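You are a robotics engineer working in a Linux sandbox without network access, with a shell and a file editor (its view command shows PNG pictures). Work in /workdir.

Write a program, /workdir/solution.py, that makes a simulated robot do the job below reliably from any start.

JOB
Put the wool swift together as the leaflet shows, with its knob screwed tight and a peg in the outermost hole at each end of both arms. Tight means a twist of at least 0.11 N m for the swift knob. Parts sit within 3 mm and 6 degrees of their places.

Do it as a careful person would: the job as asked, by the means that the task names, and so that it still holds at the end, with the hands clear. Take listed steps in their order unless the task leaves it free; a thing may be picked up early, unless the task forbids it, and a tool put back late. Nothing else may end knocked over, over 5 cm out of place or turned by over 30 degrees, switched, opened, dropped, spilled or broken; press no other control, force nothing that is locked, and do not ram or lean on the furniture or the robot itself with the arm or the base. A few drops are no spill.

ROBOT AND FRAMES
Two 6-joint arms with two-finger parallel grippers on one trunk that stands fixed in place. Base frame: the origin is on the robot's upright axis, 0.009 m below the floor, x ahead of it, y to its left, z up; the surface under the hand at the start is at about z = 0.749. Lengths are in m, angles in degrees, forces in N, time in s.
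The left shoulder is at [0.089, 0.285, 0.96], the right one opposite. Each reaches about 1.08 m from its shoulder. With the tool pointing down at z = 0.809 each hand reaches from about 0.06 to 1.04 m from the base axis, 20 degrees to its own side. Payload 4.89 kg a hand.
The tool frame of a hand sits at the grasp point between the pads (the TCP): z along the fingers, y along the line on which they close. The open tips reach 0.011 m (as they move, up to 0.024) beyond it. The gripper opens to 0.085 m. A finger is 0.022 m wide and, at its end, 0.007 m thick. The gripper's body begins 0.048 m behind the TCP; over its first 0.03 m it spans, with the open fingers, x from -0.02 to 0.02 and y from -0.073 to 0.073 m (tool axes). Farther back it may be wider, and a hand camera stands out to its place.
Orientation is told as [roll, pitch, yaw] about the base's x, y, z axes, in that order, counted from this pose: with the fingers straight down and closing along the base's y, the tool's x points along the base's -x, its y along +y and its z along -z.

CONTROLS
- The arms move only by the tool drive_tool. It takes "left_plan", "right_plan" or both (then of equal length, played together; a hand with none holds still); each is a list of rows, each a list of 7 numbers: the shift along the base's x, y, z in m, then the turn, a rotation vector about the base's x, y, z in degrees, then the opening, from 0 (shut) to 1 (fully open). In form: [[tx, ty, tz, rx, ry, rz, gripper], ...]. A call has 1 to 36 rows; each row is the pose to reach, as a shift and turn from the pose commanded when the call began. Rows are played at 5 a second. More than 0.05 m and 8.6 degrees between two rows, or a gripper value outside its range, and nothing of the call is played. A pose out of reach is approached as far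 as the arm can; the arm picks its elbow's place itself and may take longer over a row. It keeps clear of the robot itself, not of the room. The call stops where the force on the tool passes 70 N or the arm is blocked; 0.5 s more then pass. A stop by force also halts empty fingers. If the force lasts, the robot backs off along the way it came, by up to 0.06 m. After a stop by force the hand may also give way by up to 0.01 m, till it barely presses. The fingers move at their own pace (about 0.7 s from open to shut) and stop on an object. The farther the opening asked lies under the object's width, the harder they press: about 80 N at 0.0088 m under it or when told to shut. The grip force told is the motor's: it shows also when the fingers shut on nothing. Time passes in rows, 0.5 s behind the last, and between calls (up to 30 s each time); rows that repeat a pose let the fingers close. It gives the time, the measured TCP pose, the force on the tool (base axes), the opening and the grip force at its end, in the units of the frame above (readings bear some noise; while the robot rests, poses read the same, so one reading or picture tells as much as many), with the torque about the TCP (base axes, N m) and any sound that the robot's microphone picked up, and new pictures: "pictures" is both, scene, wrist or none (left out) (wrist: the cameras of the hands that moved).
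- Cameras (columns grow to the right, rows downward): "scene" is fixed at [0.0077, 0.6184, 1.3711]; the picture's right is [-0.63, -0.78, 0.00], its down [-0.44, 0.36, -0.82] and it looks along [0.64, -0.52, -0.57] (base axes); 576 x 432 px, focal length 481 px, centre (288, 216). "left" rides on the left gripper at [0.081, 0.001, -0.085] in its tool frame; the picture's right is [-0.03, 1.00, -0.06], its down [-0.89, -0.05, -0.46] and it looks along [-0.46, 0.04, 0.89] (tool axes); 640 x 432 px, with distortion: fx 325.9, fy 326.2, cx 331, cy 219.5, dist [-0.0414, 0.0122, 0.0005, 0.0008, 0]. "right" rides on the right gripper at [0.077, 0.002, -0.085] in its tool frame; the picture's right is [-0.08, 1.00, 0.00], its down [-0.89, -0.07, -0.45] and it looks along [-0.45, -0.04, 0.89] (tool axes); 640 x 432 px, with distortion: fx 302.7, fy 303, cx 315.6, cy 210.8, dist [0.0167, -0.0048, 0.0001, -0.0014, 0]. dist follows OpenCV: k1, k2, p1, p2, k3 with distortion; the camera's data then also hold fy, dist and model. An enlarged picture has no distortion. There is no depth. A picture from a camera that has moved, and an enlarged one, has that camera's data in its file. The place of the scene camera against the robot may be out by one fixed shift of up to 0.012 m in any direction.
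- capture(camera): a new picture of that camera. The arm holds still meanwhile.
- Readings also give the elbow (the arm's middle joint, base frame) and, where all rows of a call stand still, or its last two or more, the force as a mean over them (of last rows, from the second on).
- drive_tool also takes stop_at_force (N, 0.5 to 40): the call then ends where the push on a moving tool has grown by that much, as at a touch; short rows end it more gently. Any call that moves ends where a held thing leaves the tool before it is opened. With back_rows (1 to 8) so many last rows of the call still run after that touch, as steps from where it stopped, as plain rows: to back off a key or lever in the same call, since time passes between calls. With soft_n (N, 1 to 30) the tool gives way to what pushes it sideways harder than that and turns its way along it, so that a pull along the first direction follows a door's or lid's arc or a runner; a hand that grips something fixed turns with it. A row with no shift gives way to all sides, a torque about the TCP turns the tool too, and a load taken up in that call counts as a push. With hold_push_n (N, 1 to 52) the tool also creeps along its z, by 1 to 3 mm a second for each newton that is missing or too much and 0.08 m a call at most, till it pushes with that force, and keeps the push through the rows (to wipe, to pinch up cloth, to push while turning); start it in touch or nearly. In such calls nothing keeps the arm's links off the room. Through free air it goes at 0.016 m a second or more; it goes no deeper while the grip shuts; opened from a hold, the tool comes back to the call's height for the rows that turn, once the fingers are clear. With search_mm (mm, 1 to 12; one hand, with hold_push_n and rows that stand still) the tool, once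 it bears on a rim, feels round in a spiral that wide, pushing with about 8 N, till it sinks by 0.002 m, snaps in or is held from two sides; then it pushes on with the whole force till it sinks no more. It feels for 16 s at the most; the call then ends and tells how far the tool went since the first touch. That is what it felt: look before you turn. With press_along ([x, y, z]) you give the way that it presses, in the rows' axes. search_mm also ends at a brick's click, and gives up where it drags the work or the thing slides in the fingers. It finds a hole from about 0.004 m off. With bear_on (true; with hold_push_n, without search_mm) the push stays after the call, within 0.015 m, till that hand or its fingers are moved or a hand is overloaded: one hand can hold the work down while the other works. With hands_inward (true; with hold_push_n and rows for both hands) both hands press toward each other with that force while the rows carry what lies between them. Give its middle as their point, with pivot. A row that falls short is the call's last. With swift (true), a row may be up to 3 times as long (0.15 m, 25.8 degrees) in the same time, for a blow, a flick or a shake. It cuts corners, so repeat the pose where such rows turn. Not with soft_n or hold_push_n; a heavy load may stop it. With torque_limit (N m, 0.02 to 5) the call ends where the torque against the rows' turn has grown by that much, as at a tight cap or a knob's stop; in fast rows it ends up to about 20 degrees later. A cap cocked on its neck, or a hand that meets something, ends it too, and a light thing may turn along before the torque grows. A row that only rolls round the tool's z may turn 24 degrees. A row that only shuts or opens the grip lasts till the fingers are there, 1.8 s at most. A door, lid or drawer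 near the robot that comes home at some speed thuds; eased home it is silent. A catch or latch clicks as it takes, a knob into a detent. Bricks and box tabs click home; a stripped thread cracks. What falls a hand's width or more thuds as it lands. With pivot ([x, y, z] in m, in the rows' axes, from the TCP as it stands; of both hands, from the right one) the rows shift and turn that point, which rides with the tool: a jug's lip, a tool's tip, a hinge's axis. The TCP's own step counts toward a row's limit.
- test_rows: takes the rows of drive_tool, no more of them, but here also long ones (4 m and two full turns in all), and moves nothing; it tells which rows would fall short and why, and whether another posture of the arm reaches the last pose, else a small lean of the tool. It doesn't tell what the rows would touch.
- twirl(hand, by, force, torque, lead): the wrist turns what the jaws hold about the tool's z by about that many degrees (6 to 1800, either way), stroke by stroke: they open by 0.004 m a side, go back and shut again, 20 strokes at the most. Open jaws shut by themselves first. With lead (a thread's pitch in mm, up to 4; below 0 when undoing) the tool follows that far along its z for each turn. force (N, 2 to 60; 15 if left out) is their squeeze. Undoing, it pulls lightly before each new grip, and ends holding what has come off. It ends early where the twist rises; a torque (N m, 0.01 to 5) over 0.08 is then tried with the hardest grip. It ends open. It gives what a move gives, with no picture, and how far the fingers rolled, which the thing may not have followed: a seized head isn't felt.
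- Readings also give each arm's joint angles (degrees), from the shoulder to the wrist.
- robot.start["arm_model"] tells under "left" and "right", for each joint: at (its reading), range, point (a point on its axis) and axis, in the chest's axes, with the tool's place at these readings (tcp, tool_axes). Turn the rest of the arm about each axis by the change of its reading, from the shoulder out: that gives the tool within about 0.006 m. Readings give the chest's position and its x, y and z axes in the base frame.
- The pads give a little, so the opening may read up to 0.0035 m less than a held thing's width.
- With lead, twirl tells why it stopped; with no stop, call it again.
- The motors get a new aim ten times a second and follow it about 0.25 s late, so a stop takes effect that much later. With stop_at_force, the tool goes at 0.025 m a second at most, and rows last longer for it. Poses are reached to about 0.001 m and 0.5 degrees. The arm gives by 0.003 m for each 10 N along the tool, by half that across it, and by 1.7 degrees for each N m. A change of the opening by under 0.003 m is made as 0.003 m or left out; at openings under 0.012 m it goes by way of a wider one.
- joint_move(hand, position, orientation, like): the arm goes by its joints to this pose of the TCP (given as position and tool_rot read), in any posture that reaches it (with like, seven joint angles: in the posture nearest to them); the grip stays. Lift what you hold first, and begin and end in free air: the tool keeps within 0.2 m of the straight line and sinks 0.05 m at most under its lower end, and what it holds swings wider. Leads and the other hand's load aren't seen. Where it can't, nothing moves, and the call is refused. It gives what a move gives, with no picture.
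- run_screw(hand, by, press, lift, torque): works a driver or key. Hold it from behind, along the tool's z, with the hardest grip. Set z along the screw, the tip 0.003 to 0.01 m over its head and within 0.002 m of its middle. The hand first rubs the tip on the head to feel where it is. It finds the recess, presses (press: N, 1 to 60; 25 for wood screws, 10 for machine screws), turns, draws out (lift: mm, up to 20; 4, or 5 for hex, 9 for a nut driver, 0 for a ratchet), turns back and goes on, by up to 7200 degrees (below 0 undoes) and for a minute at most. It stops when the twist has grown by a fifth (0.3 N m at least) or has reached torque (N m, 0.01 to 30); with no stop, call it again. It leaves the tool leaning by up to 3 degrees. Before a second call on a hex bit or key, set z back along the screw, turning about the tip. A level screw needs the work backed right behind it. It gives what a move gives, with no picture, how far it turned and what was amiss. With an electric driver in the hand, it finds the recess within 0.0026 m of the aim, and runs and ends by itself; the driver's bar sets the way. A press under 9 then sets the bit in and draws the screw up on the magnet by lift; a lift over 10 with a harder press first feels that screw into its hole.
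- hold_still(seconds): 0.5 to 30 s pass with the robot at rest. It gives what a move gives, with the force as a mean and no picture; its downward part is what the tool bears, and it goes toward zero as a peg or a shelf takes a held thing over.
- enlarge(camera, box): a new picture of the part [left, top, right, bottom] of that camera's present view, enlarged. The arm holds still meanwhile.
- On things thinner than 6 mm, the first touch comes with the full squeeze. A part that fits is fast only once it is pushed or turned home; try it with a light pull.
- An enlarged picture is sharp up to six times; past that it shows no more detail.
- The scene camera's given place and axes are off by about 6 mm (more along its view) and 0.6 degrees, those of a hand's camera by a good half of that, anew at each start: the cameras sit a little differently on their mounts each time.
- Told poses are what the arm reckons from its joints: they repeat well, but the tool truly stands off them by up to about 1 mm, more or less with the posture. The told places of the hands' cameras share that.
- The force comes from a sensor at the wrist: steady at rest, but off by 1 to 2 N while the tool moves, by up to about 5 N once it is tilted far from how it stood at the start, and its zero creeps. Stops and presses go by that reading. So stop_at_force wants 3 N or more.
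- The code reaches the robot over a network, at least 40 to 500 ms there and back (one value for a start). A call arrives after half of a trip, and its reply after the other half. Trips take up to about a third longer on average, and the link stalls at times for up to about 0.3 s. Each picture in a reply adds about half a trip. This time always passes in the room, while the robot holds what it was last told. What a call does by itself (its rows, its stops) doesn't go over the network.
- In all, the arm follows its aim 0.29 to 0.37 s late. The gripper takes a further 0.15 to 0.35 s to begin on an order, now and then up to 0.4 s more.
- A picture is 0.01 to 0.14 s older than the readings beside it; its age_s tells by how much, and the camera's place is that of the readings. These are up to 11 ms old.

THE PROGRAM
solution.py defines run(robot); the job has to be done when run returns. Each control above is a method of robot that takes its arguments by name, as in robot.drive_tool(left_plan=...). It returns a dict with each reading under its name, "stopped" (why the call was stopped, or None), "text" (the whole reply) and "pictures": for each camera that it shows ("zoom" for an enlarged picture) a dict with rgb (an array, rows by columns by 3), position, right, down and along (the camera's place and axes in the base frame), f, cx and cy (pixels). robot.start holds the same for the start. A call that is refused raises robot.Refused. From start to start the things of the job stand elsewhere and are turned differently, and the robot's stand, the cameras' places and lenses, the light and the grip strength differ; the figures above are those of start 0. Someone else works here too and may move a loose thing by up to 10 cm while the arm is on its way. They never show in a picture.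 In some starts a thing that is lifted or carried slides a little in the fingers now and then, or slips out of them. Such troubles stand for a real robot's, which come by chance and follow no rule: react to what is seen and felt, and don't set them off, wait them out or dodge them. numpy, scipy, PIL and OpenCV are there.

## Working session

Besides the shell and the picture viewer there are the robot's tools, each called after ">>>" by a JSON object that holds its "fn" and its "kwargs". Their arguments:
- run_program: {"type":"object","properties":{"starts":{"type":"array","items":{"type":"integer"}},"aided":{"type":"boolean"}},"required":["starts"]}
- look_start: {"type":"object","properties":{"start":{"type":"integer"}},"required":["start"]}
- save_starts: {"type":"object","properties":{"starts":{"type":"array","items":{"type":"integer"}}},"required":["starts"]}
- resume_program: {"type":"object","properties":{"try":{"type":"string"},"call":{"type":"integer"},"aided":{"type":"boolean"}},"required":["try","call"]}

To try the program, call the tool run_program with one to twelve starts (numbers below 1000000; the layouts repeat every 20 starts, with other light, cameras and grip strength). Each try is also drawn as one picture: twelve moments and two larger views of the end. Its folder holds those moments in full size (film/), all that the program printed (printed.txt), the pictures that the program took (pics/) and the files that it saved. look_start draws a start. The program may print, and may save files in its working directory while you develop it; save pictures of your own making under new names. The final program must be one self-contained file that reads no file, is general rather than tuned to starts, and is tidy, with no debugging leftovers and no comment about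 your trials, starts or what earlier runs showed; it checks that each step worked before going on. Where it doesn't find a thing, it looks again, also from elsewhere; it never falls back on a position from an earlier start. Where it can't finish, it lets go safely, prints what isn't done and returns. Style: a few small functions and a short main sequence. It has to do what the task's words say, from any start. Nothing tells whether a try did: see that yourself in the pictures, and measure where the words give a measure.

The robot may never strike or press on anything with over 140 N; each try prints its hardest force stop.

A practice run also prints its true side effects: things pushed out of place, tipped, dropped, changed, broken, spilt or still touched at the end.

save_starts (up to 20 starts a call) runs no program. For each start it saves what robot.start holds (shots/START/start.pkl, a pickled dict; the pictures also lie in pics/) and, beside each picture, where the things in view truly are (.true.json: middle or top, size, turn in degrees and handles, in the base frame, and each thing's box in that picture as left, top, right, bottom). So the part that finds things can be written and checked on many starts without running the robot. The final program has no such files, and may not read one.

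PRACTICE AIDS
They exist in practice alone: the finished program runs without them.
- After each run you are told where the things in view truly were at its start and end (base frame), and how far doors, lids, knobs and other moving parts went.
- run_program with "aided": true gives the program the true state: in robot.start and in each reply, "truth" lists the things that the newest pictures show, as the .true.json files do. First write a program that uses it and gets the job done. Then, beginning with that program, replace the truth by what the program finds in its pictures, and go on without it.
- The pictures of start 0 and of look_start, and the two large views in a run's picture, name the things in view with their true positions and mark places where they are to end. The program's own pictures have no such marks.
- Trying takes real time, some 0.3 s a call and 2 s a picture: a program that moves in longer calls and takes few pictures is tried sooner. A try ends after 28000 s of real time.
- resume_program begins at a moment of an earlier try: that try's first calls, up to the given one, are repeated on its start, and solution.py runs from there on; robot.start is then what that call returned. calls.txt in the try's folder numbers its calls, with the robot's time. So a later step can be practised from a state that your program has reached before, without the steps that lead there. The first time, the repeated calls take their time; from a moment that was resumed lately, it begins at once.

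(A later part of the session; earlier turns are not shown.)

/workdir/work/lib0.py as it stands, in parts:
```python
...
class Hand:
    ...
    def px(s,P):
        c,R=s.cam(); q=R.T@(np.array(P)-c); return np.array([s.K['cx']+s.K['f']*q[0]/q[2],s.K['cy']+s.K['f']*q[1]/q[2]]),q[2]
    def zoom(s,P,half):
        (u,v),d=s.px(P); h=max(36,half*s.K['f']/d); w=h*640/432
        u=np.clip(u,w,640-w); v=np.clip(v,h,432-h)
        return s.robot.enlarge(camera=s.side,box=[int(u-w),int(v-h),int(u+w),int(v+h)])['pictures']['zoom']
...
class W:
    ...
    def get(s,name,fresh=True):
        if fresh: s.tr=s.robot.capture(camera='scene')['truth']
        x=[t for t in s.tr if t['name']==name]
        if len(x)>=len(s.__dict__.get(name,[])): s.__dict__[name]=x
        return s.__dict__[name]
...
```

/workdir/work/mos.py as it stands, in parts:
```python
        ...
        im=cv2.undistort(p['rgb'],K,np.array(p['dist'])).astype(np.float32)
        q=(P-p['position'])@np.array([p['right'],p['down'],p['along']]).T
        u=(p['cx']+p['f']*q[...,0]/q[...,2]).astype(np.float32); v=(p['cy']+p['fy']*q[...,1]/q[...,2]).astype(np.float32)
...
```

View /workdir/work/mos.png

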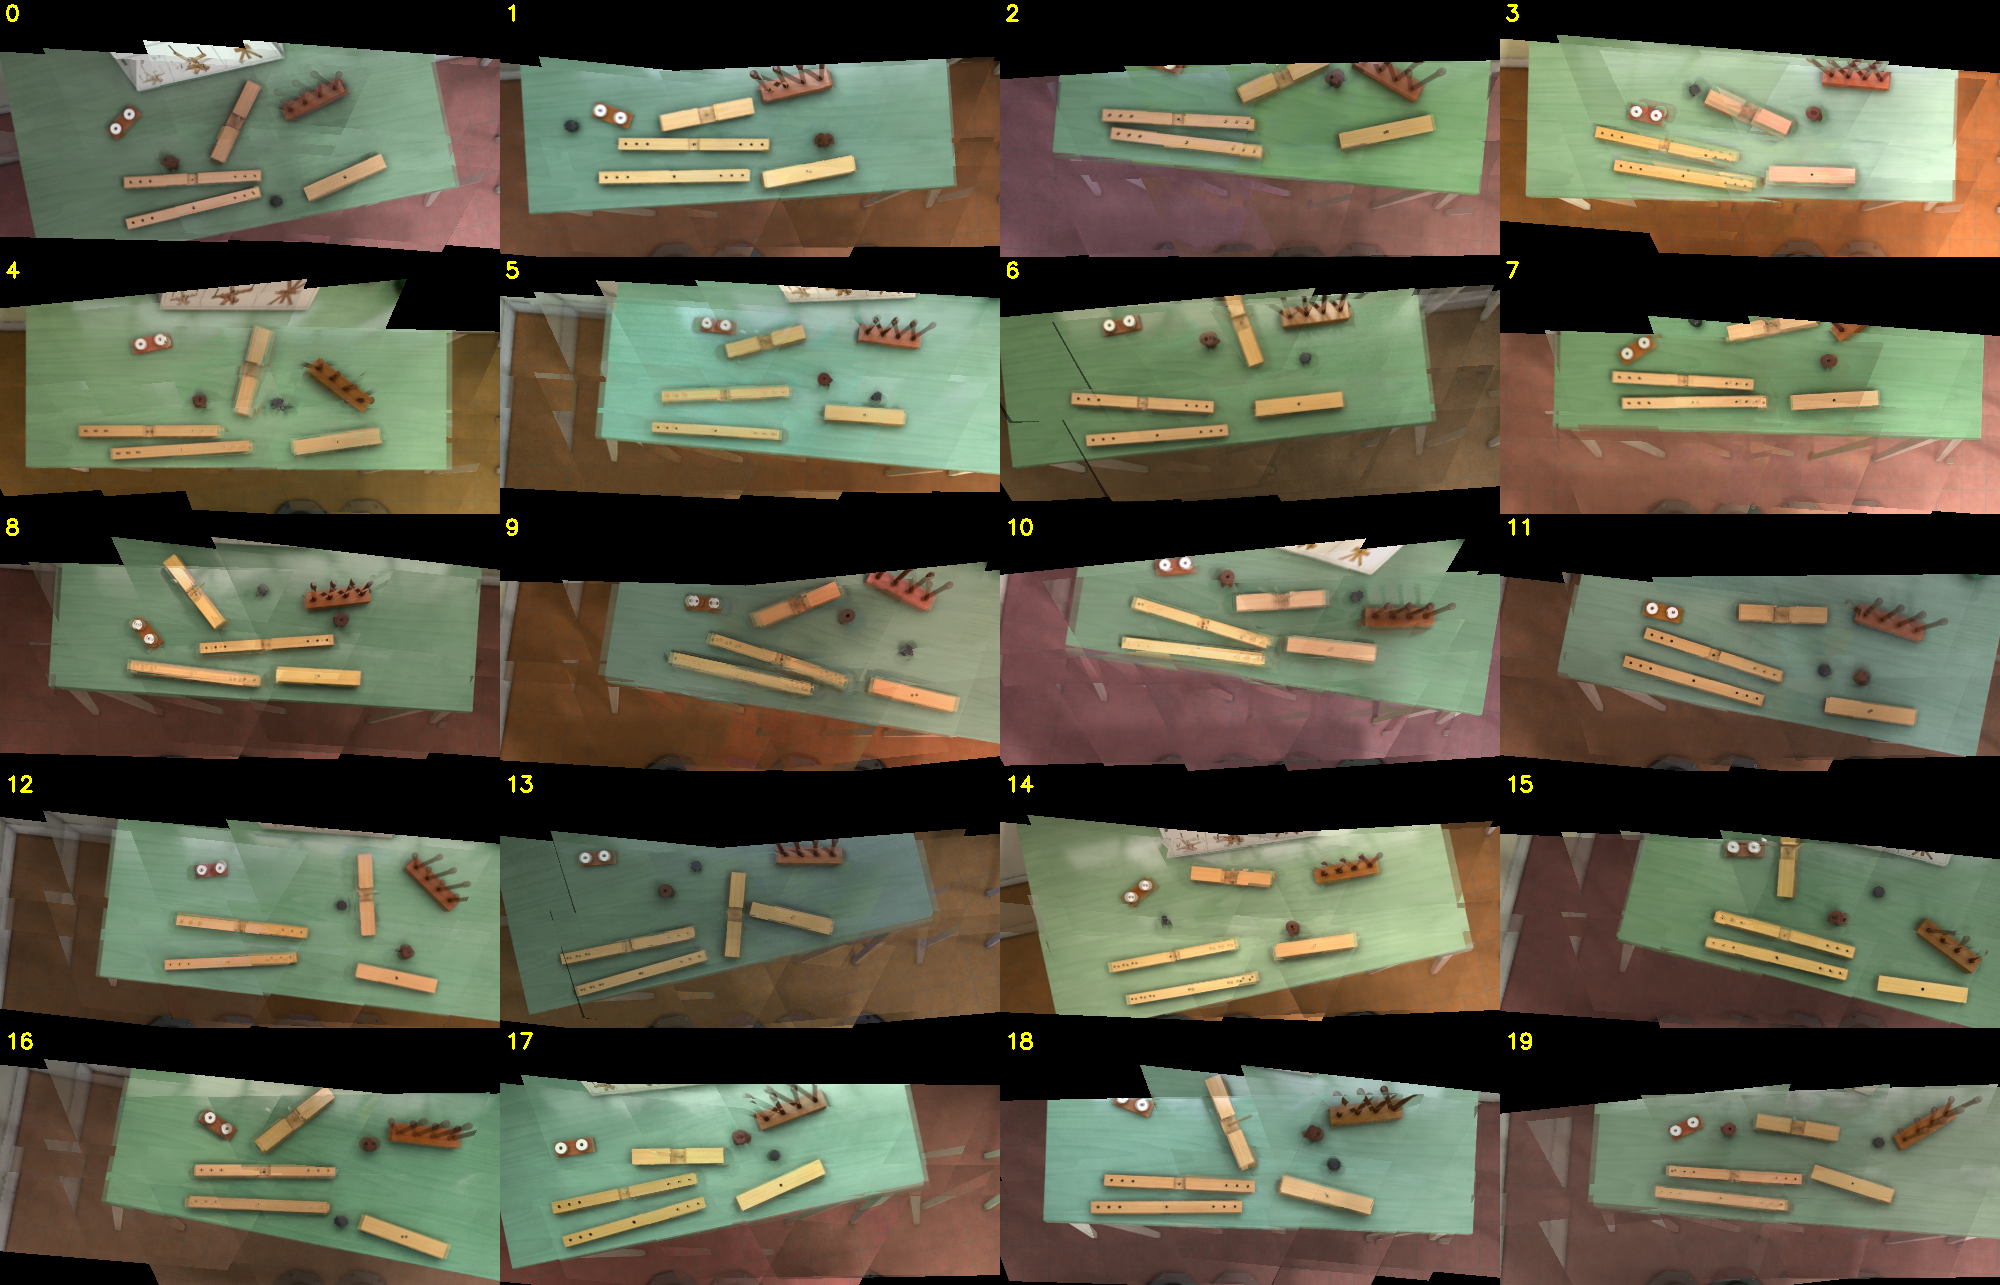

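View /workdir/work/lf.png

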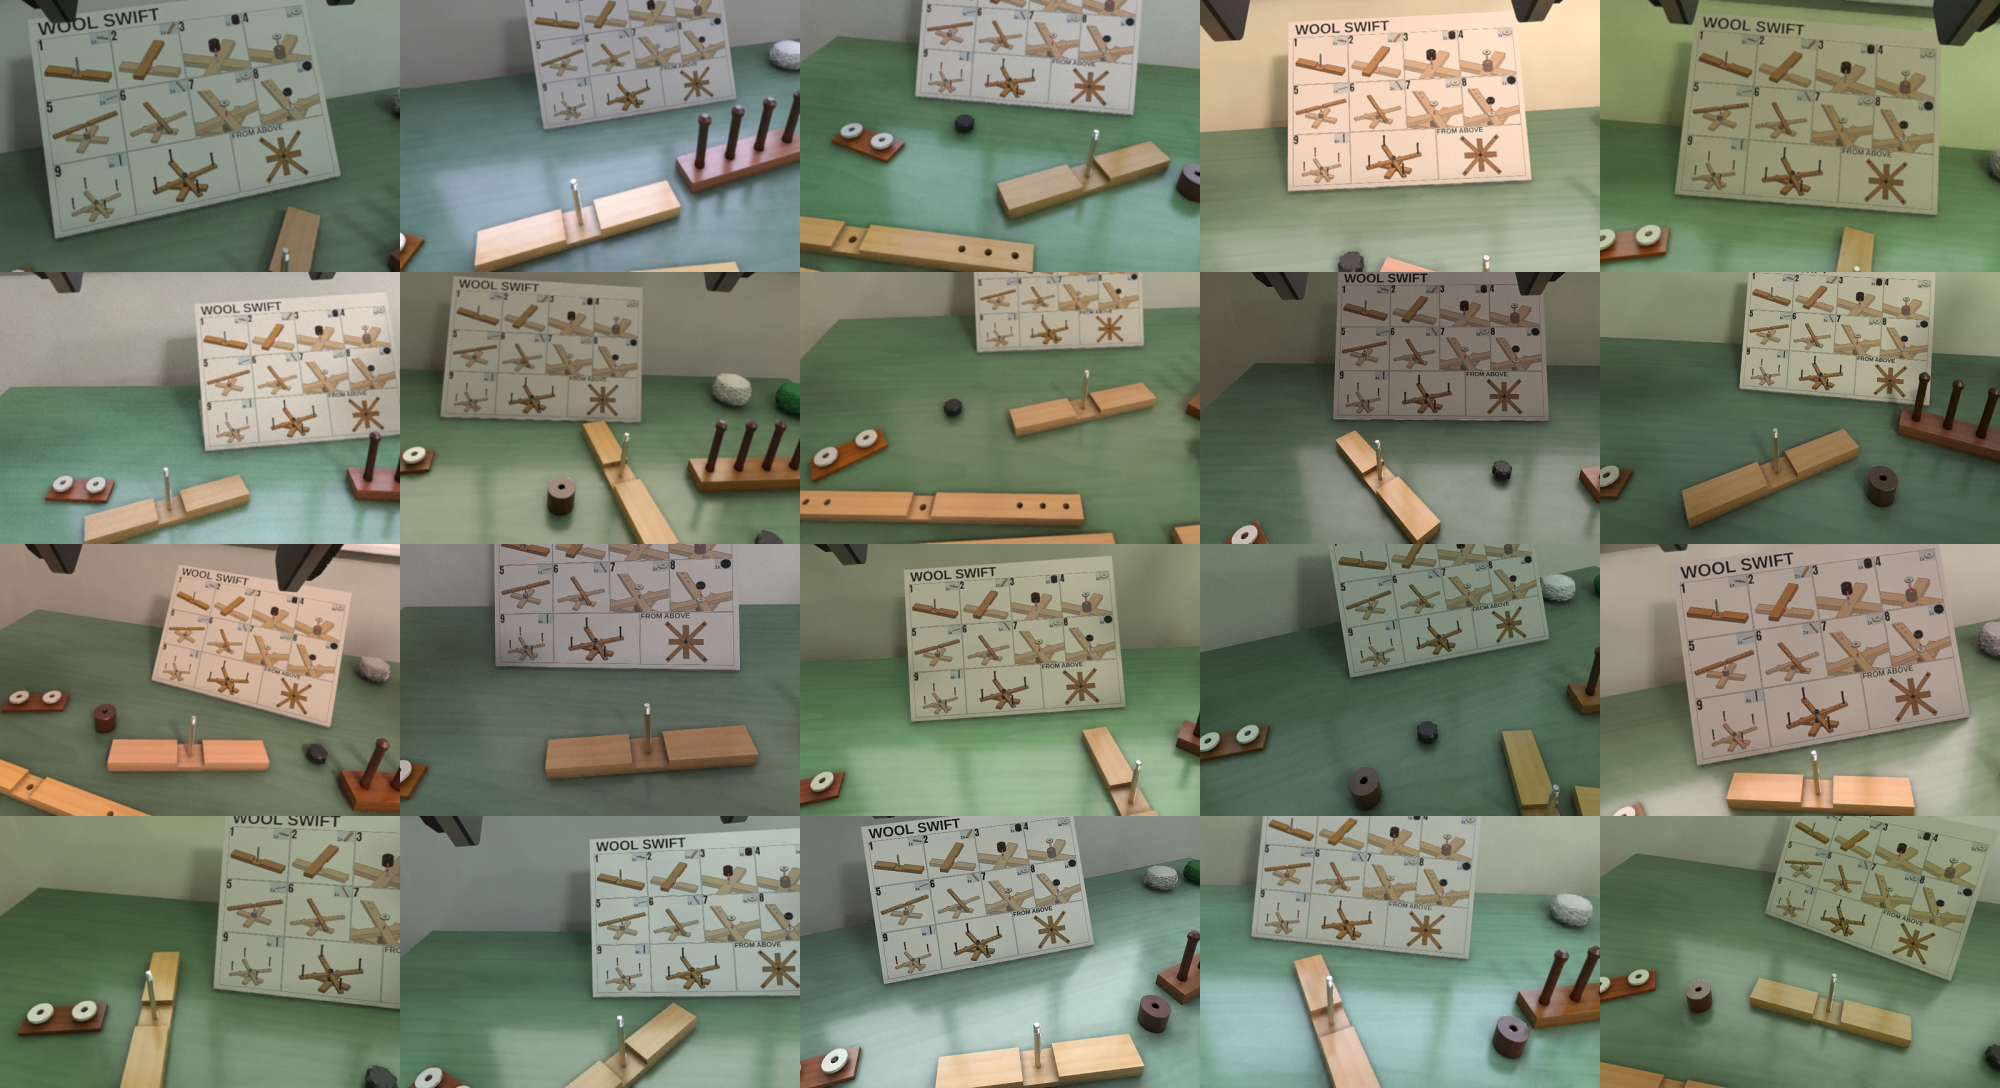

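```bash
mkdir -p /workdir/src && cd /workdir && cat > src/a_head.py <<'E'
"""Put the wool swift together: feet, spacer, washer, arms, washer, knob and four pegs.

The hand cameras map the table. Each part is measured by fitting its outline to close-ups, where
it lies and again in the fingers, and is then lowered under a force guard. Units: m, degrees, N.
"""
from dataclasses import dataclass, replace
from itertools import product

import cv2
import numpy as np
from scipy import ndimage
from scipy.optimize import least_squares
from scipy.spatial import cKDTree
from scipy.spatial.transform import Rotation

MM = 0.001
UP = np.array([0.0, 0.0, 1.0])
FINGERS_DOWN = np.diag([-1.0, 1.0, -1.0])
FULL_OPENING = 0.085
FINGER_TIP = 0.024      # how far the tips reach beyond the TCP
BAR_GRIP = 0.042        # bars are held this far from their middle, clear of the spindle

# Rough length, width and height of each thing; the cameras measure the actual ones.
SIZES = {
    "spindle foot": (255, 43, 20), "cross foot": (255, 43, 20),
    "lower arm": (415, 31, 16), "upper arm": (415, 31, 16), "arm end": (20, 31, 16),
    "spacer": (38, 38, 33), "washer": (30, 30, 5), "knob": (32, 32, 22), "peg": (12, 12, 93),
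    "spindle": (8, 8, 12), "hole": (9, 9, 1),
    "peg block": (196, 49, 23), "washer rest": (108, 43, 15),
}
BARS = ("spindle foot", "cross foot", "lower arm", "upper arm")
BORE = 4.4 * MM         # radius of the holes
TENON = 14 * MM         # length of a peg's thin end


class Trouble(Exception):
    """A step did not work as it should."""


def wrap(angle, period=360):
    return (angle + period / 2) % period - period / 2


def spin(vector):
    return Rotation.from_rotvec(vector, degrees=True).as_matrix()


def turn_between(start, end):
    return Rotation.from_matrix(end @ start.T).as_rotvec(degrees=True)


def heading(yaw):
    return spin(yaw * UP)[:, 0]


def bearing(vector):
    return np.degrees(np.arctan2(vector[1], vector[0]))


def tool_axes(yaw, pitch=0, roll=0):
    return Rotation.from_euler("xyz", [roll, pitch, yaw], degrees=True).as_matrix() @ FINGERS_DOWN


def box_points(low, high, pitch=6 * MM):
    sides = [np.linspace(a, b, int(np.ceil((b - a) / pitch)) + 1) for a, b in zip(low, high)]
    return np.stack(np.meshgrid(*sides), -1).reshape(-1, 3)


E
cat > src/b_shapes.py <<'E'
# ---------------------------------------------------------------- shapes

@dataclass(eq=False)
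class Thing:
    """A thing with the middle of its top face, its axes, and its length, width and height."""
    kind: str
    pos: np.ndarray
    rot: np.ndarray
    size: np.ndarray

    @classmethod
    def at(cls, kind, pos, yaw=0):
        return cls(kind, np.array(pos, float), spin(yaw * UP), np.array(SIZES[kind]) * MM)

    @property
    def yaw(self):
        return bearing(self.rot[:, 0])

    @property
    def tilt(self):
        return np.degrees(np.arccos(np.clip(self.rot[2, 2], -1, 1)))

    @property
    def base(self):
        return self.pos - self.size[2] * self.rot[:, 2]

    def placed(self, points):
        return self.pos + points @ self.rot.T

    def local(self, points):
        return (points - self.pos) @ self.rot

    def changed(self, by):
        """The thing shifted (mm), turned (degrees) and resized (mm) by nine numbers."""
        return Thing(self.kind, self.pos + by[:3] * MM, spin(by[3:6]) @ self.rot, self.size + by[6:] * MM)


def line(a, b, count):
    """An edge as short strokes, each a pair of points."""
    steps = (np.arange(count)[:, None, None] + np.array([[0.5], [0.51]])) / count
    return np.array(a) + steps * np.subtract(b, a)


def ring(radius, z, count=48, x=0.0, lobes=0.0):
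    angle = (np.arange(count)[:, None] + np.array([0, 0.01])) * 2 * np.pi / count
    radius = radius - lobes * (1 - np.cos(7 * angle)) / 2
    return np.stack([x + radius * np.cos(angle), radius * np.sin(angle), np.full_like(angle, z)], -1)


def profile(thing):
    """The corners (radius, depth) of a round thing, from its top down."""
    r, h = thing.size[1] / 2 / MM, thing.size[2] / MM
    return MM * np.array({
        "hole": [(r, 0)],
        "spindle": [(r - 1.2, 0), (r, 1.2), (r, h)],
        "spacer": [(r - 0.8, 0), (r, 0.8), (r, h - 0.8)],
        "washer": [(r, 0.5), (r, h - 0.5)],
        "knob": [(0.75 * r, 0), (r, 0.15 * h), (r, 0.72 * h)],
        "peg": [(0.55 * r, 0), (1.35 * r, 5), (1.35 * r, 11), (r, 16), (r, h - 8), (1.2 * r, h - 4), (1.2 * r, h)],
    }[thing.kind])


def round_shape(thing, eye):
    """The edges of a round thing as seen from the eye, and a test for being inside it."""
    corners = profile(thing)
    lobes = [2 * MM if thing.kind == "knob" and depth else 0 for _, depth in corners]
    rims = corners[:-1] if thing.kind == "spindle" else corners
    edges = [ring(r, -depth, lobes=lobe) for (r, depth), lobe in zip(rims, lobes)]
    if thing.kind in ("spacer", "washer"):
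        edges.append(ring(BORE + 0.8 * MM, 0, 24))
    walls = {"spindle": [1], "spacer": [1], "peg": [3]}.get(thing.kind, [])
    for wall, side in product(walls, (-1, 1)):
        (r, top), (_, bottom) = corners[wall:wall + 2]
        flank = r * heading(bearing(eye) + side * np.degrees(np.arccos(min(1, r / np.hypot(*eye[:2])))))
        edges.append(line(flank - top * UP, flank - bottom * UP, 24))

    def inside(p):
        return np.hypot(p[..., 0], p[..., 1]) < np.interp(-p[..., 2], corners[:, 1], corners[:, 0] - lobes, 0, 0)
    return np.concatenate(edges), inside


def bar_shape(thing, _eye):
    """The edges of the notched middle of a bar, and a test for being inside it."""
    _, width, height = thing.size
    half, end = width / 2, 0.055
    notched, plain = (0, -height) if thing.kind in ("spindle foot", "lower arm") else (-height, 0)
    edges = [] if thing.kind == "spindle foot" else [ring(BORE, max(plain, -height / 2), 40)]
    for y in (-half, half):
        edges += [line((-end, y, plain), (end, y, plain), 36),
                  line((-end, y, notched), (-half, y, notched), 12),
                  line((half, y, notched), (end, y, notched), 12),
                  line((-half, y, -height / 2), (half, y, -height / 2), 12),
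                  line((y, -half, notched), (y, half, notched), 16)]

    def inside(p):
        notch = (abs(p[..., 0]) < half) & (abs(p[..., 2] - notched) < height / 2)
        return (abs(p[..., 1]) < half) & (abs(p[..., 2] + height / 2) < height / 2) & ~notch
    return np.concatenate(edges), inside


def end_shape(thing, _eye):
    """The edges round an arm's outermost hole; the length is that from the hole to the end."""
    end, half = thing.size[0], thing.size[1] / 2
    edges = [ring(BORE, 0), line((end, -half, 0), (end, half, 0), 16)]
    edges += [line((-0.015, y, 0), (end, y, 0), 12) for y in (-half, half)]
    return np.concatenate(edges), lambda p: p[..., 2] < 0


def shape(thing, eye):
    draw = bar_shape if thing.kind in BARS else end_shape if thing.kind == "arm end" else round_shape
    return draw(thing, thing.local(eye))


E
cat > src/c_fit.py <<'E'
# ---------------------------------------------------------------- measuring in close-ups

class View:
    """A picture without distortion; mount is the camera's error, shared by all of its pictures."""

    def __init__(self, picture, mount):
        self.picture, self.mount = picture, mount
        self.focal = np.array([picture["f"], picture.get("fy", picture["f"])])
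        self.centre = np.array([picture["cx"], picture["cy"]])
        self.rgb = picture["rgb"]
        if "dist" in picture:
            lens = np.vstack([np.column_stack([np.diag(self.focal), self.centre]), UP])
            self.rgb = cv2.undistort(self.rgb, lens, np.array(picture["dist"], float))
        self.smooth = cv2.GaussianBlur(self.rgb.astype(np.float32), (0, 0), 1.0)

    def pose(self):
        axes = np.column_stack([self.picture[name] for name in ("right", "down", "along")])
        return self.picture["position"] + axes @ self.mount[:3] * MM, axes @ spin(self.mount[3:])

    @property
    def eye(self):
        return self.pose()[0]

    def project(self, points):
        eye, axes = self.pose()
        seen = (points - eye) @ axes
        return self.centre + self.focal * seen[..., :2] / np.maximum(seen[..., 2:], MM)

    def shows(self, pixels, margin=4):
        return np.all((pixels > margin) & (pixels < np.array(self.rgb.shape[1::-1]) - margin), -1)

    def pixels_per_mm(self, point):
        return self.focal[0] * MM / np.linalg.norm(point - self.eye)

    def edge_field(self):
        """Thin edges, as vectors at twice the angle of their normals, so that polarity drops out."""
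        gx, gy = (cv2.Sobel(self.smooth, -1, *order) / 8 for order in ((1, 0), (0, 1)))
        field = np.dstack([(gx * gx - gy * gy).sum(2), 2 * (gx * gy).sum(2)])
        field = cv2.GaussianBlur(field, (0, 0), 1.0)
        strength = np.sqrt(np.linalg.norm(field, axis=2))
        floor = 5 * np.median(strength) + 1
        return field / (cv2.dilate(strength, np.ones((7, 7))) ** 2 + floor ** 2)[..., None], floor


def sample(image, pixels):
    flat = pixels.reshape(len(pixels), -1, 2).astype(np.float32)
    return cv2.remap(image, flat, None, cv2.INTER_LINEAR).reshape(*pixels.shape[:-1], -1)


def outline(thing, view):
    """Pixels and normals of the thing's visible edges, and how the pixels follow its nine numbers."""
    def draw(other):
        return view.project(other.placed(shape(other, view.eye)[0]))
    strokes, inside = shape(thing, view.eye)
    sight = thing.local(view.eye) - strokes[:, 0]
    rays = strokes[:, 0] + np.geomspace(0.002, 0.4, 16)[:, None, None] * sight
    drawn = draw(thing)
    keep = ~inside(rays).any(0) & view.shows(drawn[:, 0])
    along = (drawn[:, 1] - drawn[:, 0])[keep]
    normals = along[:, ::-1] * (1, -1) / (np.linalg.norm(along, axis=1, keepdims=True) + 1e-12)
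    slopes = np.stack([(draw(thing.changed(0.01 * step)) - drawn)[keep, 0] * 100 for step in np.eye(9)], -1)
    return drawn[keep, 0], normals, slopes


def search(thing, views, fields, spread):
    """Rough fit: a shrinking swarm of guesses, scored on less and less blurred edges."""
    random = np.random.default_rng(0)
    outlines = [outline(thing, view) for view in views]
    best = np.zeros((1, 9))
    for share in (1, 0.3, 0.15, 0.08, 0.04):
        guesses = best[random.integers(len(best), size=4000)] + random.normal(size=(4000, 9)) * spread * share
        guesses[:len(best)] = best
        score = -0.004 * ((guesses / np.maximum(spread, 1e-6)) ** 2).sum(1)
        for view, field, (pixels, normals, slopes) in zip(views, fields, outlines):
            if len(pixels):
                blur = max(2.0, 0.15 * share * max(spread[:3].max(), 4) * view.pixels_per_mm(thing.pos))
                doubled = np.column_stack([normals[:, 0] ** 2 - normals[:, 1] ** 2, 2 * normals.prod(1)])
                shifted = pixels + np.tensordot(guesses, slopes, (1, 2))
                found = sample(cv2.GaussianBlur(field, (0, 0), blur), shifted)
                score += (found * doubled).sum(2).mean(1) * blur / 1.5 / len(views)
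        best = guesses[np.argsort(-score)[:int(10 + 60 * share)]]
    return best[0]


def nearest_edges(view, pixels, normals, reach, floor):
    """How far along each normal the nearest clear edge lies, in pixels, and how clear it is."""
    steps = np.arange(-int(reach) - 2, int(reach) + 3)
    along = np.arange(-3, 4, 1.5)[:, None] * (normals[:, ::-1] * (1, -1))[:, None, None]
    strips = sample(view.smooth, pixels[:, None, None] + steps[:, None, None] * normals[:, None, None] + along)
    slope = np.linalg.norm(np.gradient(strips.mean(2), axis=1), axis=2)
    before, here, after = slope[:, :-2], slope[:, 1:-1], slope[:, 2:]
    clear = (here >= before) * (here > after) * here ** 2 / (here ** 2 + floor ** 2)
    best = np.argmax(clear * here ** 0.3 * np.exp(-(steps[1:-1] / reach) ** 2), 1)
    before, here, after, clear = (a[np.arange(len(best)), best] for a in (before, here, after, clear))
    return steps[1:-1][best] + np.clip((after - before) / (4 * here - 2 * before - 2 * after + 1e-6), -1, 1), clear


def fit(thing, views, shift=(0, 0, 0), turn=(0, 0, 0), resize=(0, 0, 0)):
    """Fit the thing's outline to the views, given how far off it may be (mm, degrees, mm).

    Returns the fitted thing and the share of its outline that lies on edges in the worst view.
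    """
    spread = np.array([*shift, *turn, *resize], float)
    fields, floors = zip(*(view.edge_field() for view in views))
    change = search(thing, views, fields, spread) / np.maximum(spread, 1e-9)
    for reach_mm in (1.2, 0.9, 0.7, 0.5, 0.5):
        matrix, vector, support = np.eye(9), -change, []
        for view, floor in zip(views, floors):
            pixels, normals, slopes = outline(thing.changed(change * spread), view)
            if len(pixels) < 20:
                return thing, 0.0
            reach = max(2.5, reach_mm * view.pixels_per_mm(thing.pos))
            gaps, clear = nearest_edges(view, pixels, normals, reach, floor / 2)
            weights = clear / (1 + (2.5 * gaps / reach) ** 2) ** 2
            rows = np.einsum("nk,nkp->np", normals, slopes) * spread
            matrix = matrix + rows.T * weights @ rows / reach ** 2
            vector = vector + rows.T * weights @ gaps / reach ** 2
            support.append(np.mean((clear > 0.4) & (abs(gaps) < 0.6 * reach)))
        change = change + np.linalg.solve(matrix, vector)
    return thing.changed(change * spread), min(support)


E
cat > work/dev.py <<'E'
import json,glob,os,sys,pickle,time
from PIL import Image
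for f in sorted(glob.glob('/workdir/src/[a-y]_*.py')): exec(compile(open(f).read(),f,'exec'))
np.set_printoptions(precision=4,suppress=True,linewidth=160)
def load(path,mount=None):
    p=json.load(open(path[:-4]+'.json')); p={k:(np.array(v) if isinstance(v,list) else v) for k,v in p.items()}
    p['rgb']=np.array(Image.open(path).convert('RGB')); return View(p,np.zeros(6) if mount is None else mount)
def overlay(view,*things,gain=1):
    im=np.clip(255*(view.rgb/255.)**(1/gain),0,255).astype(np.uint8).copy()
    for t,c in zip(things,[(255,255,0),(255,0,255),(0,255,255)]):
        for p in outline(t,view)[0]: cv2.circle(im,tuple(int(round(x*8)) for x in p),9,c,-1,cv2.LINE_AA,3)
    return im
def sheet(ims,name,cols=3,w=640):
    ims=[cv2.resize(i,(w,w*435//640),interpolation=cv2.INTER_AREA) for i in ims]
    while len(ims)%cols: ims.append(ims[0]*0)
    Image.fromarray(np.vstack([np.hstack(ims[i:i+cols]) for i in range(0,len(ims),cols)])).save('/workdir/work/'+name+'.png')
E
cat > work/t1.py <<'E'
exec(open('/workdir/work/dev.py').read())
fs=sorted(glob.glob('runs/011_start0/pics/*zoom.png')); print(len(fs))
M={}
for side,files,P in (('left',fs[1:9],[0.431,0.226,0.7645]),('right',fs[13:21],[0.519,-0.234,0.7685])):
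    m=np.zeros(6); vs=[load(f,m) for f in files]; px=[]
    for v in vs:
        t0=time.time(); t,q=fit(Thing.at('hole',P),[v],(6,6,0),resize=(0,0.6,0)); px.append(v.project(t.pos)); print(t.pos,t.size[1],q,round(time.time()-t0,2))
    def res(x):
        m[:]=x[:6]
        return np.r_[np.concatenate([(v.project(P+x[6:]*MM)-p)/v.pixels_per_mm(np.array(P)) for v,p in zip(vs,px)])/0.1,x[:3]/3,x[3:6]/0.4]
    r=least_squares(res,np.zeros(9)); print(side,r.x,'res mm',r.fun[:16]*0.1,'sd',np.sqrt(np.diag(np.linalg.inv(r.jac.T@r.jac)))); M[side]=r.x[:6]
pickle.dump(M,open('work/m0.pkl','wb'))
E
python3 work/t1.py
```

```text
24
[0.4258 0.2218 0.7645] 0.008780780438700956 1.0 0.06
[0.4248 0.2197 0.7645] 0.008754876965578003 1.0 0.06
[0.4273 0.2252 0.7645] 0.008980144706082127 1.0 0.06
[0.427  0.2235 0.7645] 0.008318289275441615 1.0 0.06
[0.4323 0.2203 0.7645] 0.008798155184422885 0.9791666666666666 0.06
[0.4361 0.2249 0.7645] 0.008851639974449703 1.0 0.06
[0.4263 0.223  0.7645] 0.008819840694053185 1.0 0.06
[0.4272 0.2236 0.7645] 0.008937700413184906 1.0 0.06
left [-0.8177  4.6562 -1.1051 -0.0359  0.4248  0.4681 -0.002  -1.0441 -0.6099] res mm [ 0.1335  0.0281 -0.0329 -0.0343 -0.0779 -0.0244  0.1596  0.137   0.0478  0.1135  0.0109 -0.088  -0.101   0.3725 -0.1217 -0.4973] sd [0.1392 0.158  0.1626 0.0293 0.0259 0.0203 0.0483 0.0496 0.1563]
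[ 0.5175 -0.2327  0.7685] 0.008716969804031804 1.0 0.06
[ 0.5188 -0.2379  0.7685] 0.008724035541640774 1.0 0.06
[ 0.5178 -0.2269  0.7685] 0.00879261899385159 1.0 0.06
[ 0.5204 -0.232   0.7685] 0.008216308898596127 1.0 0.06
[ 0.5167 -0.2333  0.7685] 0.008703208434518186 1.0 0.06
[ 0.5189 -0.2355  0.7685] 0.008739002076340553 1.0 0.06
[ 0.5189 -0.2355  0.7685] 0.008752781067802215 1.0 0.06
[ 0.5187 -0.2355  0.7685] 0.008753476902013552 1.0 0.06
right [-2.4098 -2.2428 -2.0956 -0.2079  0.1989 -0.2635 -0.5926 -0.0059 -6.6382] res mm [-0.0458  0.0052  0.0435  0.0238  0.0257  0.0149 -0.0745  0.0416  0.1319 -0.0514 -0.0062  0.0795 -0.0083  0.0681 -0.0802 -0.1953] sd [0.1588 1.2933 2.5639 0.0296 0.0293 0.0205 0.0398 0.0442 2.8536]
```

```bash
cd /workdir && cat > work/t2.py <<'E'
exec(open('/workdir/work/dev.py').read())
M=pickle.load(open('work/m0.pkl','rb')); M['right'][:3]+=np.array([0,-0.45,0.89])*-6.3
print(M)
f11=sorted(glob.glob('runs/011_start0/pics/*zoom.png')); f4=sorted(glob.glob('runs/004_start0/pics/*zoom.png')); f10=sorted(glob.glob('runs/010_start0/pics/*zoom.png'))
ims=[]
def go(kind,P,files,side,**kw):
    vs=[load(f,M[side]) for f in files]
    t,q=fit(Thing.at(kind,P),vs,**kw); print(kind,t.pos,t.yaw,t.tilt,t.size,q)
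    for v in vs:
        im=overlay(v,t,gain=1.5); px=outline(t,v)[0]; c=(px.min(0)+px.max(0))/2; h=max(np.ptp(px[:,1])*0.6,np.ptp(px[:,0])*0.42)
        A=np.array([[h/217,0,c[0]-h*320/217],[0,h/217,c[1]-h]]); ims.append(cv2.warpAffine(im,A,(640,435),flags=cv2.WARP_INVERSE_MAP|cv2.INTER_CUBIC))
go('spindle',[0.688,0.1,0.839],f11[9:11],'left',shift=(3,3,3),resize=(0,.5,0))
go('washer',[0.67,0.458,0.769],f4[0:1],'left',shift=(3,3,0.5),resize=(0,1.5,.5))
go('spacer',[0.565,0.293,0.782],[f4[1],f11[12]],'left',shift=(3,3,2),resize=(0,1.5,1.5))
go('knob',[0.448,-0.024,0.7705],[f4[3],f4[4],f11[23]],'right',shift=(3,3,2),turn=(0,0,20),resize=(0,1.5,1.5))
go('peg',[0.742,-0.115,0.863],[f4[7]],'right',shift=(3,3,0.5),resize=(0,1.,3))
sheet(ims,'o',3,560)
E
python3 work/t2.py
```

```text
{'left': array([-0.8177,  4.6562, -1.1051, -0.0359,  0.4248,  0.4681]), 'right': array([-2.4098,  0.5922, -7.7026, -0.2079,  0.1989, -0.2635])}
spindle [0.6882 0.0989 0.8388] 0.0 0.0 [0.008  0.0079 0.012 ] 0.875
washer [0.6719 0.4577 0.7692] 0.0 0.0 [0.03   0.0315 0.0051] 0.9166666666666666
spacer [0.5652 0.2924 0.7825] 0.0 0.0 [0.038  0.0392 0.0338] 0.6378378378378379
knob [ 0.4478 -0.0241  0.7702] 1.6505890039717082 0.0 [0.032  0.0338 0.0218] 0.4322033898305085
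peg [ 0.7416 -0.1152  0.8631] 0.0 0.0 [0.012  0.0123 0.096 ] 0.6491935483870968
```

View /workdir/work/o.png

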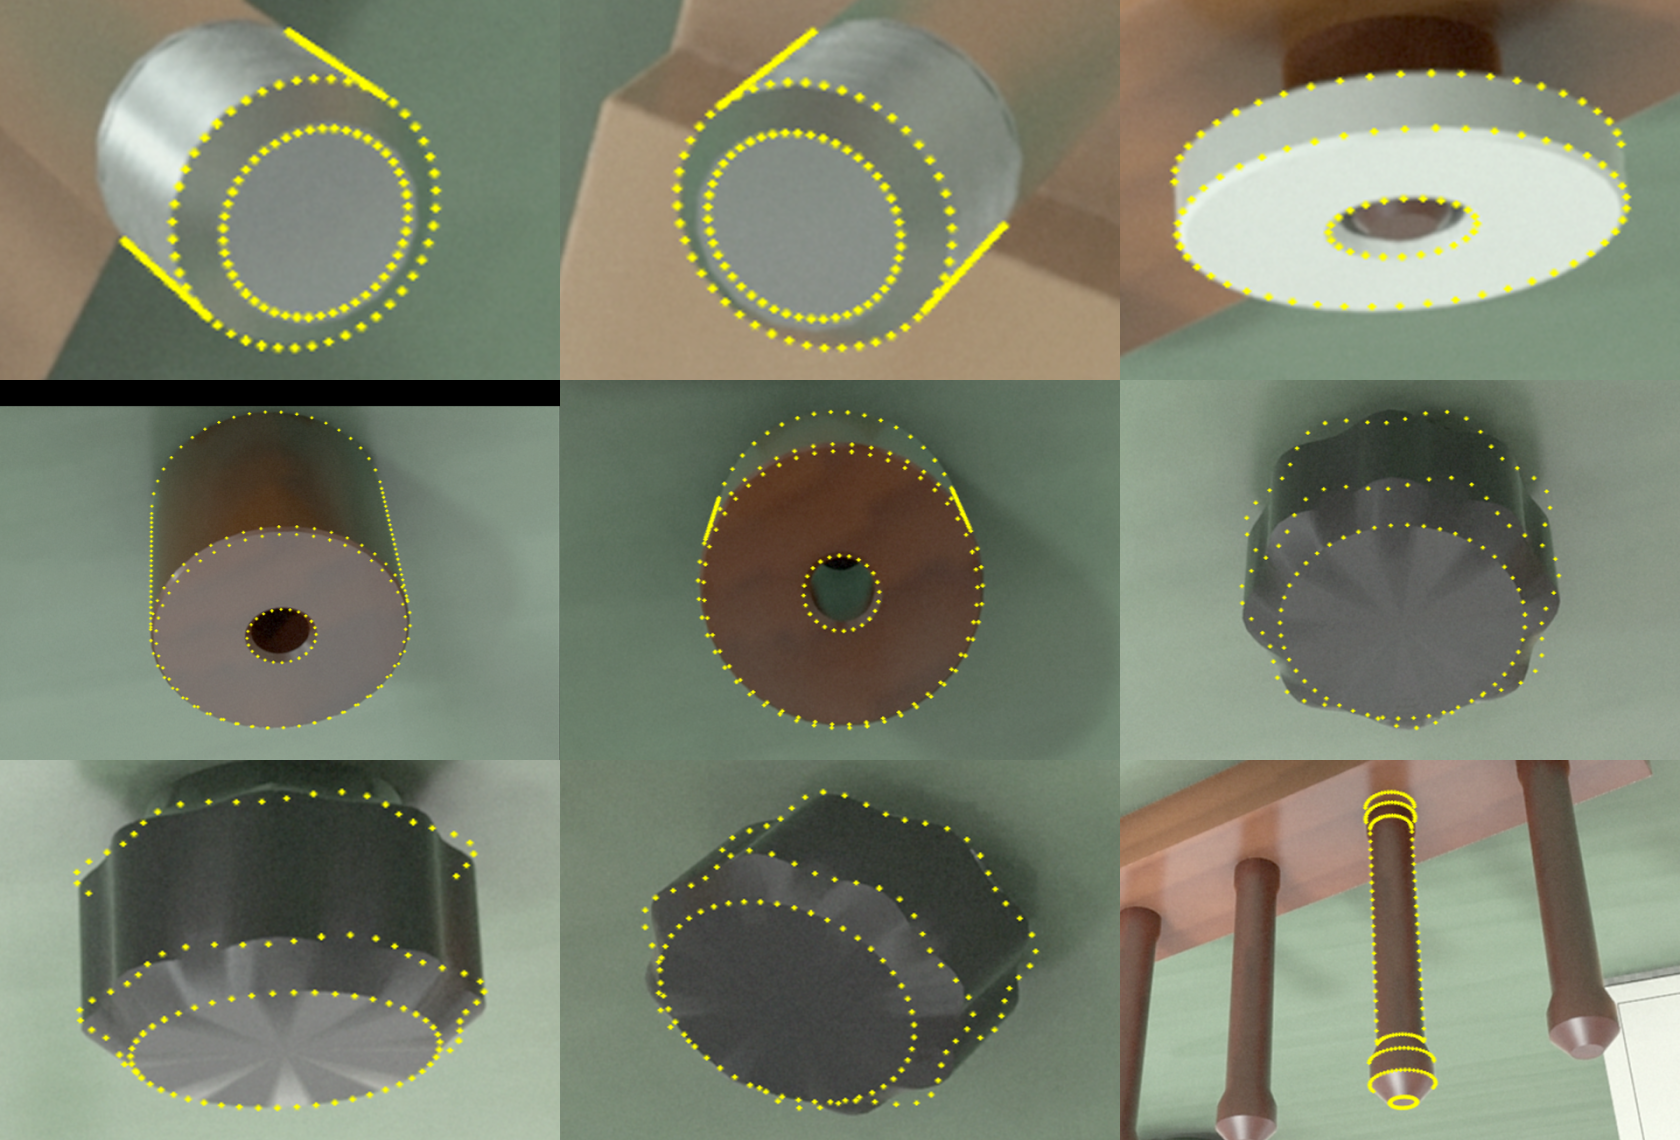

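```bash
cd /workdir && sed -i 's/np.cos(7 \* angle)/np.cos(8 * angle)/; s/"spindle": \[(r - 1.2, 0), (r, 1.2), (r, h)\]/"spindle": [(r - 1.1, 0), (r, 1.2), (r, h)]/' src/b_shapes.py && cat > work/t3.py <<'E'
s=open('/workdir/work/t2.py').read(); exec(s[:s.index("go('spindle'")])
go('knob',[0.448,-0.024,0.7705],[f4[3],f4[4],f11[23]],'right',shift=(3,3,2),turn=(0,0,20),resize=(0,1.5,1.5))
go('knob',[0.686,0.1,0.871],[f10[0]],'right',shift=(3,3,0.3),turn=(0,0,20),resize=(0,1.5,1.5))
sheet([ims[0],ims[1],ims[3]],'o',3,500)
# side view of peg, rectified on the vertical plane through its axis, 12 px per mm
v=load(f4[7],M['right']); P=np.array([0.7416,-0.1152,0.8631]); side=np.cross(UP,v.eye-P); side/=np.linalg.norm(side)
print('elev',np.degrees(np.arctan2((v.eye-P)[2],np.hypot(*(v.eye-P)[:2]))))
zz,rr=np.meshgrid(np.arange(-10,115,1/12),np.arange(-12,12,1/12))
im=sample(v.rgb,v.project(P+MM*(rr[...,None]*side-zz[...,None]*UP))); im=(255*(im/255)**0.6).astype(np.uint8).copy()
t=Thing.at('peg',P); t.size[1:]=0.0123,0.096
def ov(im,t,v,P,side):
    e,ax=v.pose(); n=np.cross(side,UP)
    for p in outline(t,v)[0]:
        d=ax@np.r_[(p-v.centre)/v.focal,1]; Q=e+d*((P-e)@n)/(d@n)-P
        cv2.circle(im,(int((-Q[2]/MM+10)*12),int((Q@side/MM+12)*12)),1,(255,255,0),-1)
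ov(im,t,v,P,side)
for z in range(-10,115,5): cv2.line(im,((z+10)*12,0),((z+10)*12,10),(255,255,255)); cv2.putText(im,str(z),((z+10)*12,22),0,0.4,(255,255,255))
top=np.array(Image.open('work/o.png')); Image.fromarray(np.vstack([top,im])).save('work/o.png')
E
python3 work/t3.py
```

```text
{'left': array([-0.8177,  4.6562, -1.1051, -0.0359,  0.4248,  0.4681]), 'right': array([-2.4098,  0.5922, -7.7026, -0.2079,  0.1989, -0.2635])}
knob [ 0.4479 -0.0241  0.7702] -0.7876912318700646 8.537736462515939e-07 [0.032  0.0337 0.0218] 0.6271186440677966
knob [0.6861 0.0995 0.871 ] -0.5880656764805648 0.0 [0.032  0.0336 0.022 ] 0.7394957983193278
elev 23.987451886920955
```

View /workdir/work/o.png

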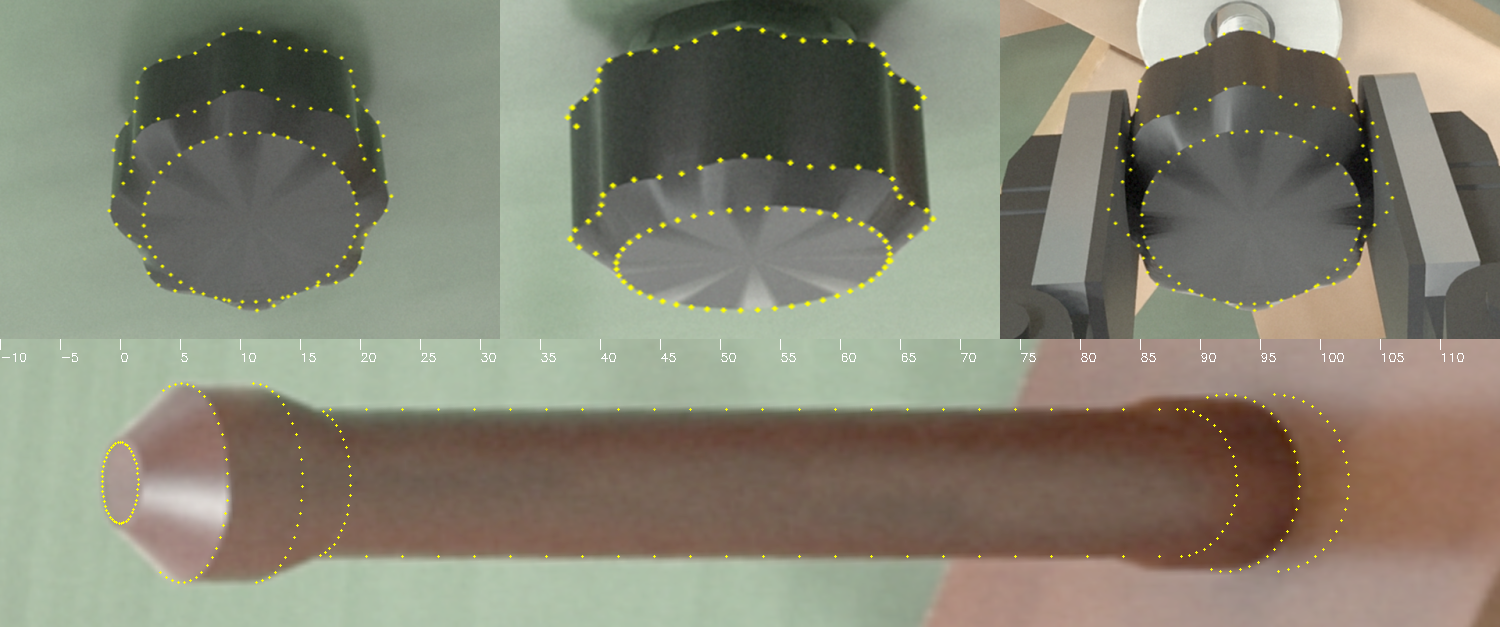

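```bash
cd /workdir && python3 - <<'E'
s=open('src/b_shapes.py').read()
a=s.index('def profile(thing)'); b=s.index('def bar_shape')
s=s[:a]+'''def profile(thing):
    """A round thing's corners (radius, depth) from the top down, and which rims and walls show."""
    r, h = thing.size[1] / 2 / MM, thing.size[2] / MM
    end = h + TENON / MM
    corners, rims, walls = {
        "hole": ([(r, 0)], [0], []),
        "spindle": ([(r - 1.1, 0), (r, 1.2), (r, h)], [0, 1], [1]),
        "spacer": ([(r, 0.7), (r, h - 0.7)], [0, 1], [0]),
        "washer": ([(r, 0.5), (r, h - 0.5)], [0, 1], []),
        "knob": ([(0.75 * r, 0), (r, 0.15 * h), (r, 0.72 * h)], [0, 1, 2], []),
        "peg": ([(0.55 * r, 0), (r + 2, 5), (r + 2, 11), (r, 16), (r, h - 9.5), (r + 1, h - 6.5), (r + 1, h),
                 (4, h + 0.01), (4, end - 1)], [0, 1, 6, 8], [1, 3, 5]),
    }[thing.kind]
    return np.array(corners) * MM, rims, walls


def round_shape(thing, eye):
    """The edges of a round thing as seen from the eye, and a test for being inside it."""
    corners, rims, walls = profile(thing)
    radii, depths = corners.T
    lobes = 2 * MM * (depths > 0) * (thing.kind == "knob")
    edges = [ring(radii[rim], -depths[rim], lobes=lobes[rim]) for rim in rims]
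    if thing.kind in ("spacer", "washer"):
        edges.append(ring(BORE + 0.8 * MM, 0, 24))
    for wall, side in product(walls, (-1, 1)):
        graze = np.degrees(np.arccos(min(1, radii[wall] / np.hypot(*eye[:2]))))
        flank = radii[wall] * heading(bearing(eye) + side * graze)
        edges.append(line(flank - depths[wall] * UP, flank - depths[wall + 1] * UP, 16))

    def inside(p):
        return np.hypot(p[..., 0], p[..., 1]) < np.interp(-p[..., 2], depths, radii - lobes, 0, 0)
    return np.concatenate(edges), inside


'''+s[b:]
s=s.replace("def ring(radius, z, count=48, x=0.0, lobes=0.0)","def ring(radius, z, count=48, lobes=0.0)").replace("[x + radius * np.cos","[radius * np.cos")
open('src/b_shapes.py','w').write(s)
E
cat > work/t4.py <<'E'
exec(open('/workdir/work/dev.py').read())
CELL=2*MM
GRID=np.dstack(np.meshgrid(np.arange(0.28,1.1,CELL),np.arange(-0.8,0.8,CELL),indexing='ij'))
ims=[]
for s in [0,3,6,8,13,14]:
    D=pickle.load(open(f'data/s{s}.pkl','rb'))
    tot=0;W=1e-9;E=0
    for side,p in D['survey']:
        v=View(p,np.zeros(6)); P=np.dstack([GRID,np.full(GRID.shape[:2],0.767)]); px=v.project(P)
        ray=P-v.eye; ok=v.shows(px,8)&(ray[...,0]<-0.68*ray[...,2])
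        c=np.log(sample(v.rgb,px)+8.)
        g=ok&(c[...,1]>c[...,0]+0.05)
        c=c-np.median(c[g],0)
        w=ok*(ray[...,2]/np.linalg.norm(ray,axis=2))**12
        e=np.linalg.norm([ndimage.gaussian_gradient_magnitude(c[...,k],1) for k in range(3)],axis=0)
        tot=tot+c*w[...,None]; W=W+w; E=E+e*w
    c=tot/W[...,None]; E=E/W
    red=c[...,0]-c[...,1]; br=c[...,1]
    row=np.hstack([cv2.applyColorMap(np.clip(a[::-1,::-1]*255,0,255).astype(np.uint8),cv2.COLORMAP_TURBO)[50:,:,::-1] for a in (red,br/2+0.5,E/0.1)])
    ims.append(cv2.resize(row,None,fx=0.75,fy=0.75,interpolation=cv2.INTER_AREA))
Image.fromarray(np.vstack(ims)).save('work/o.png')
E
python3 work/t4.py
```

```text
(no output)
```

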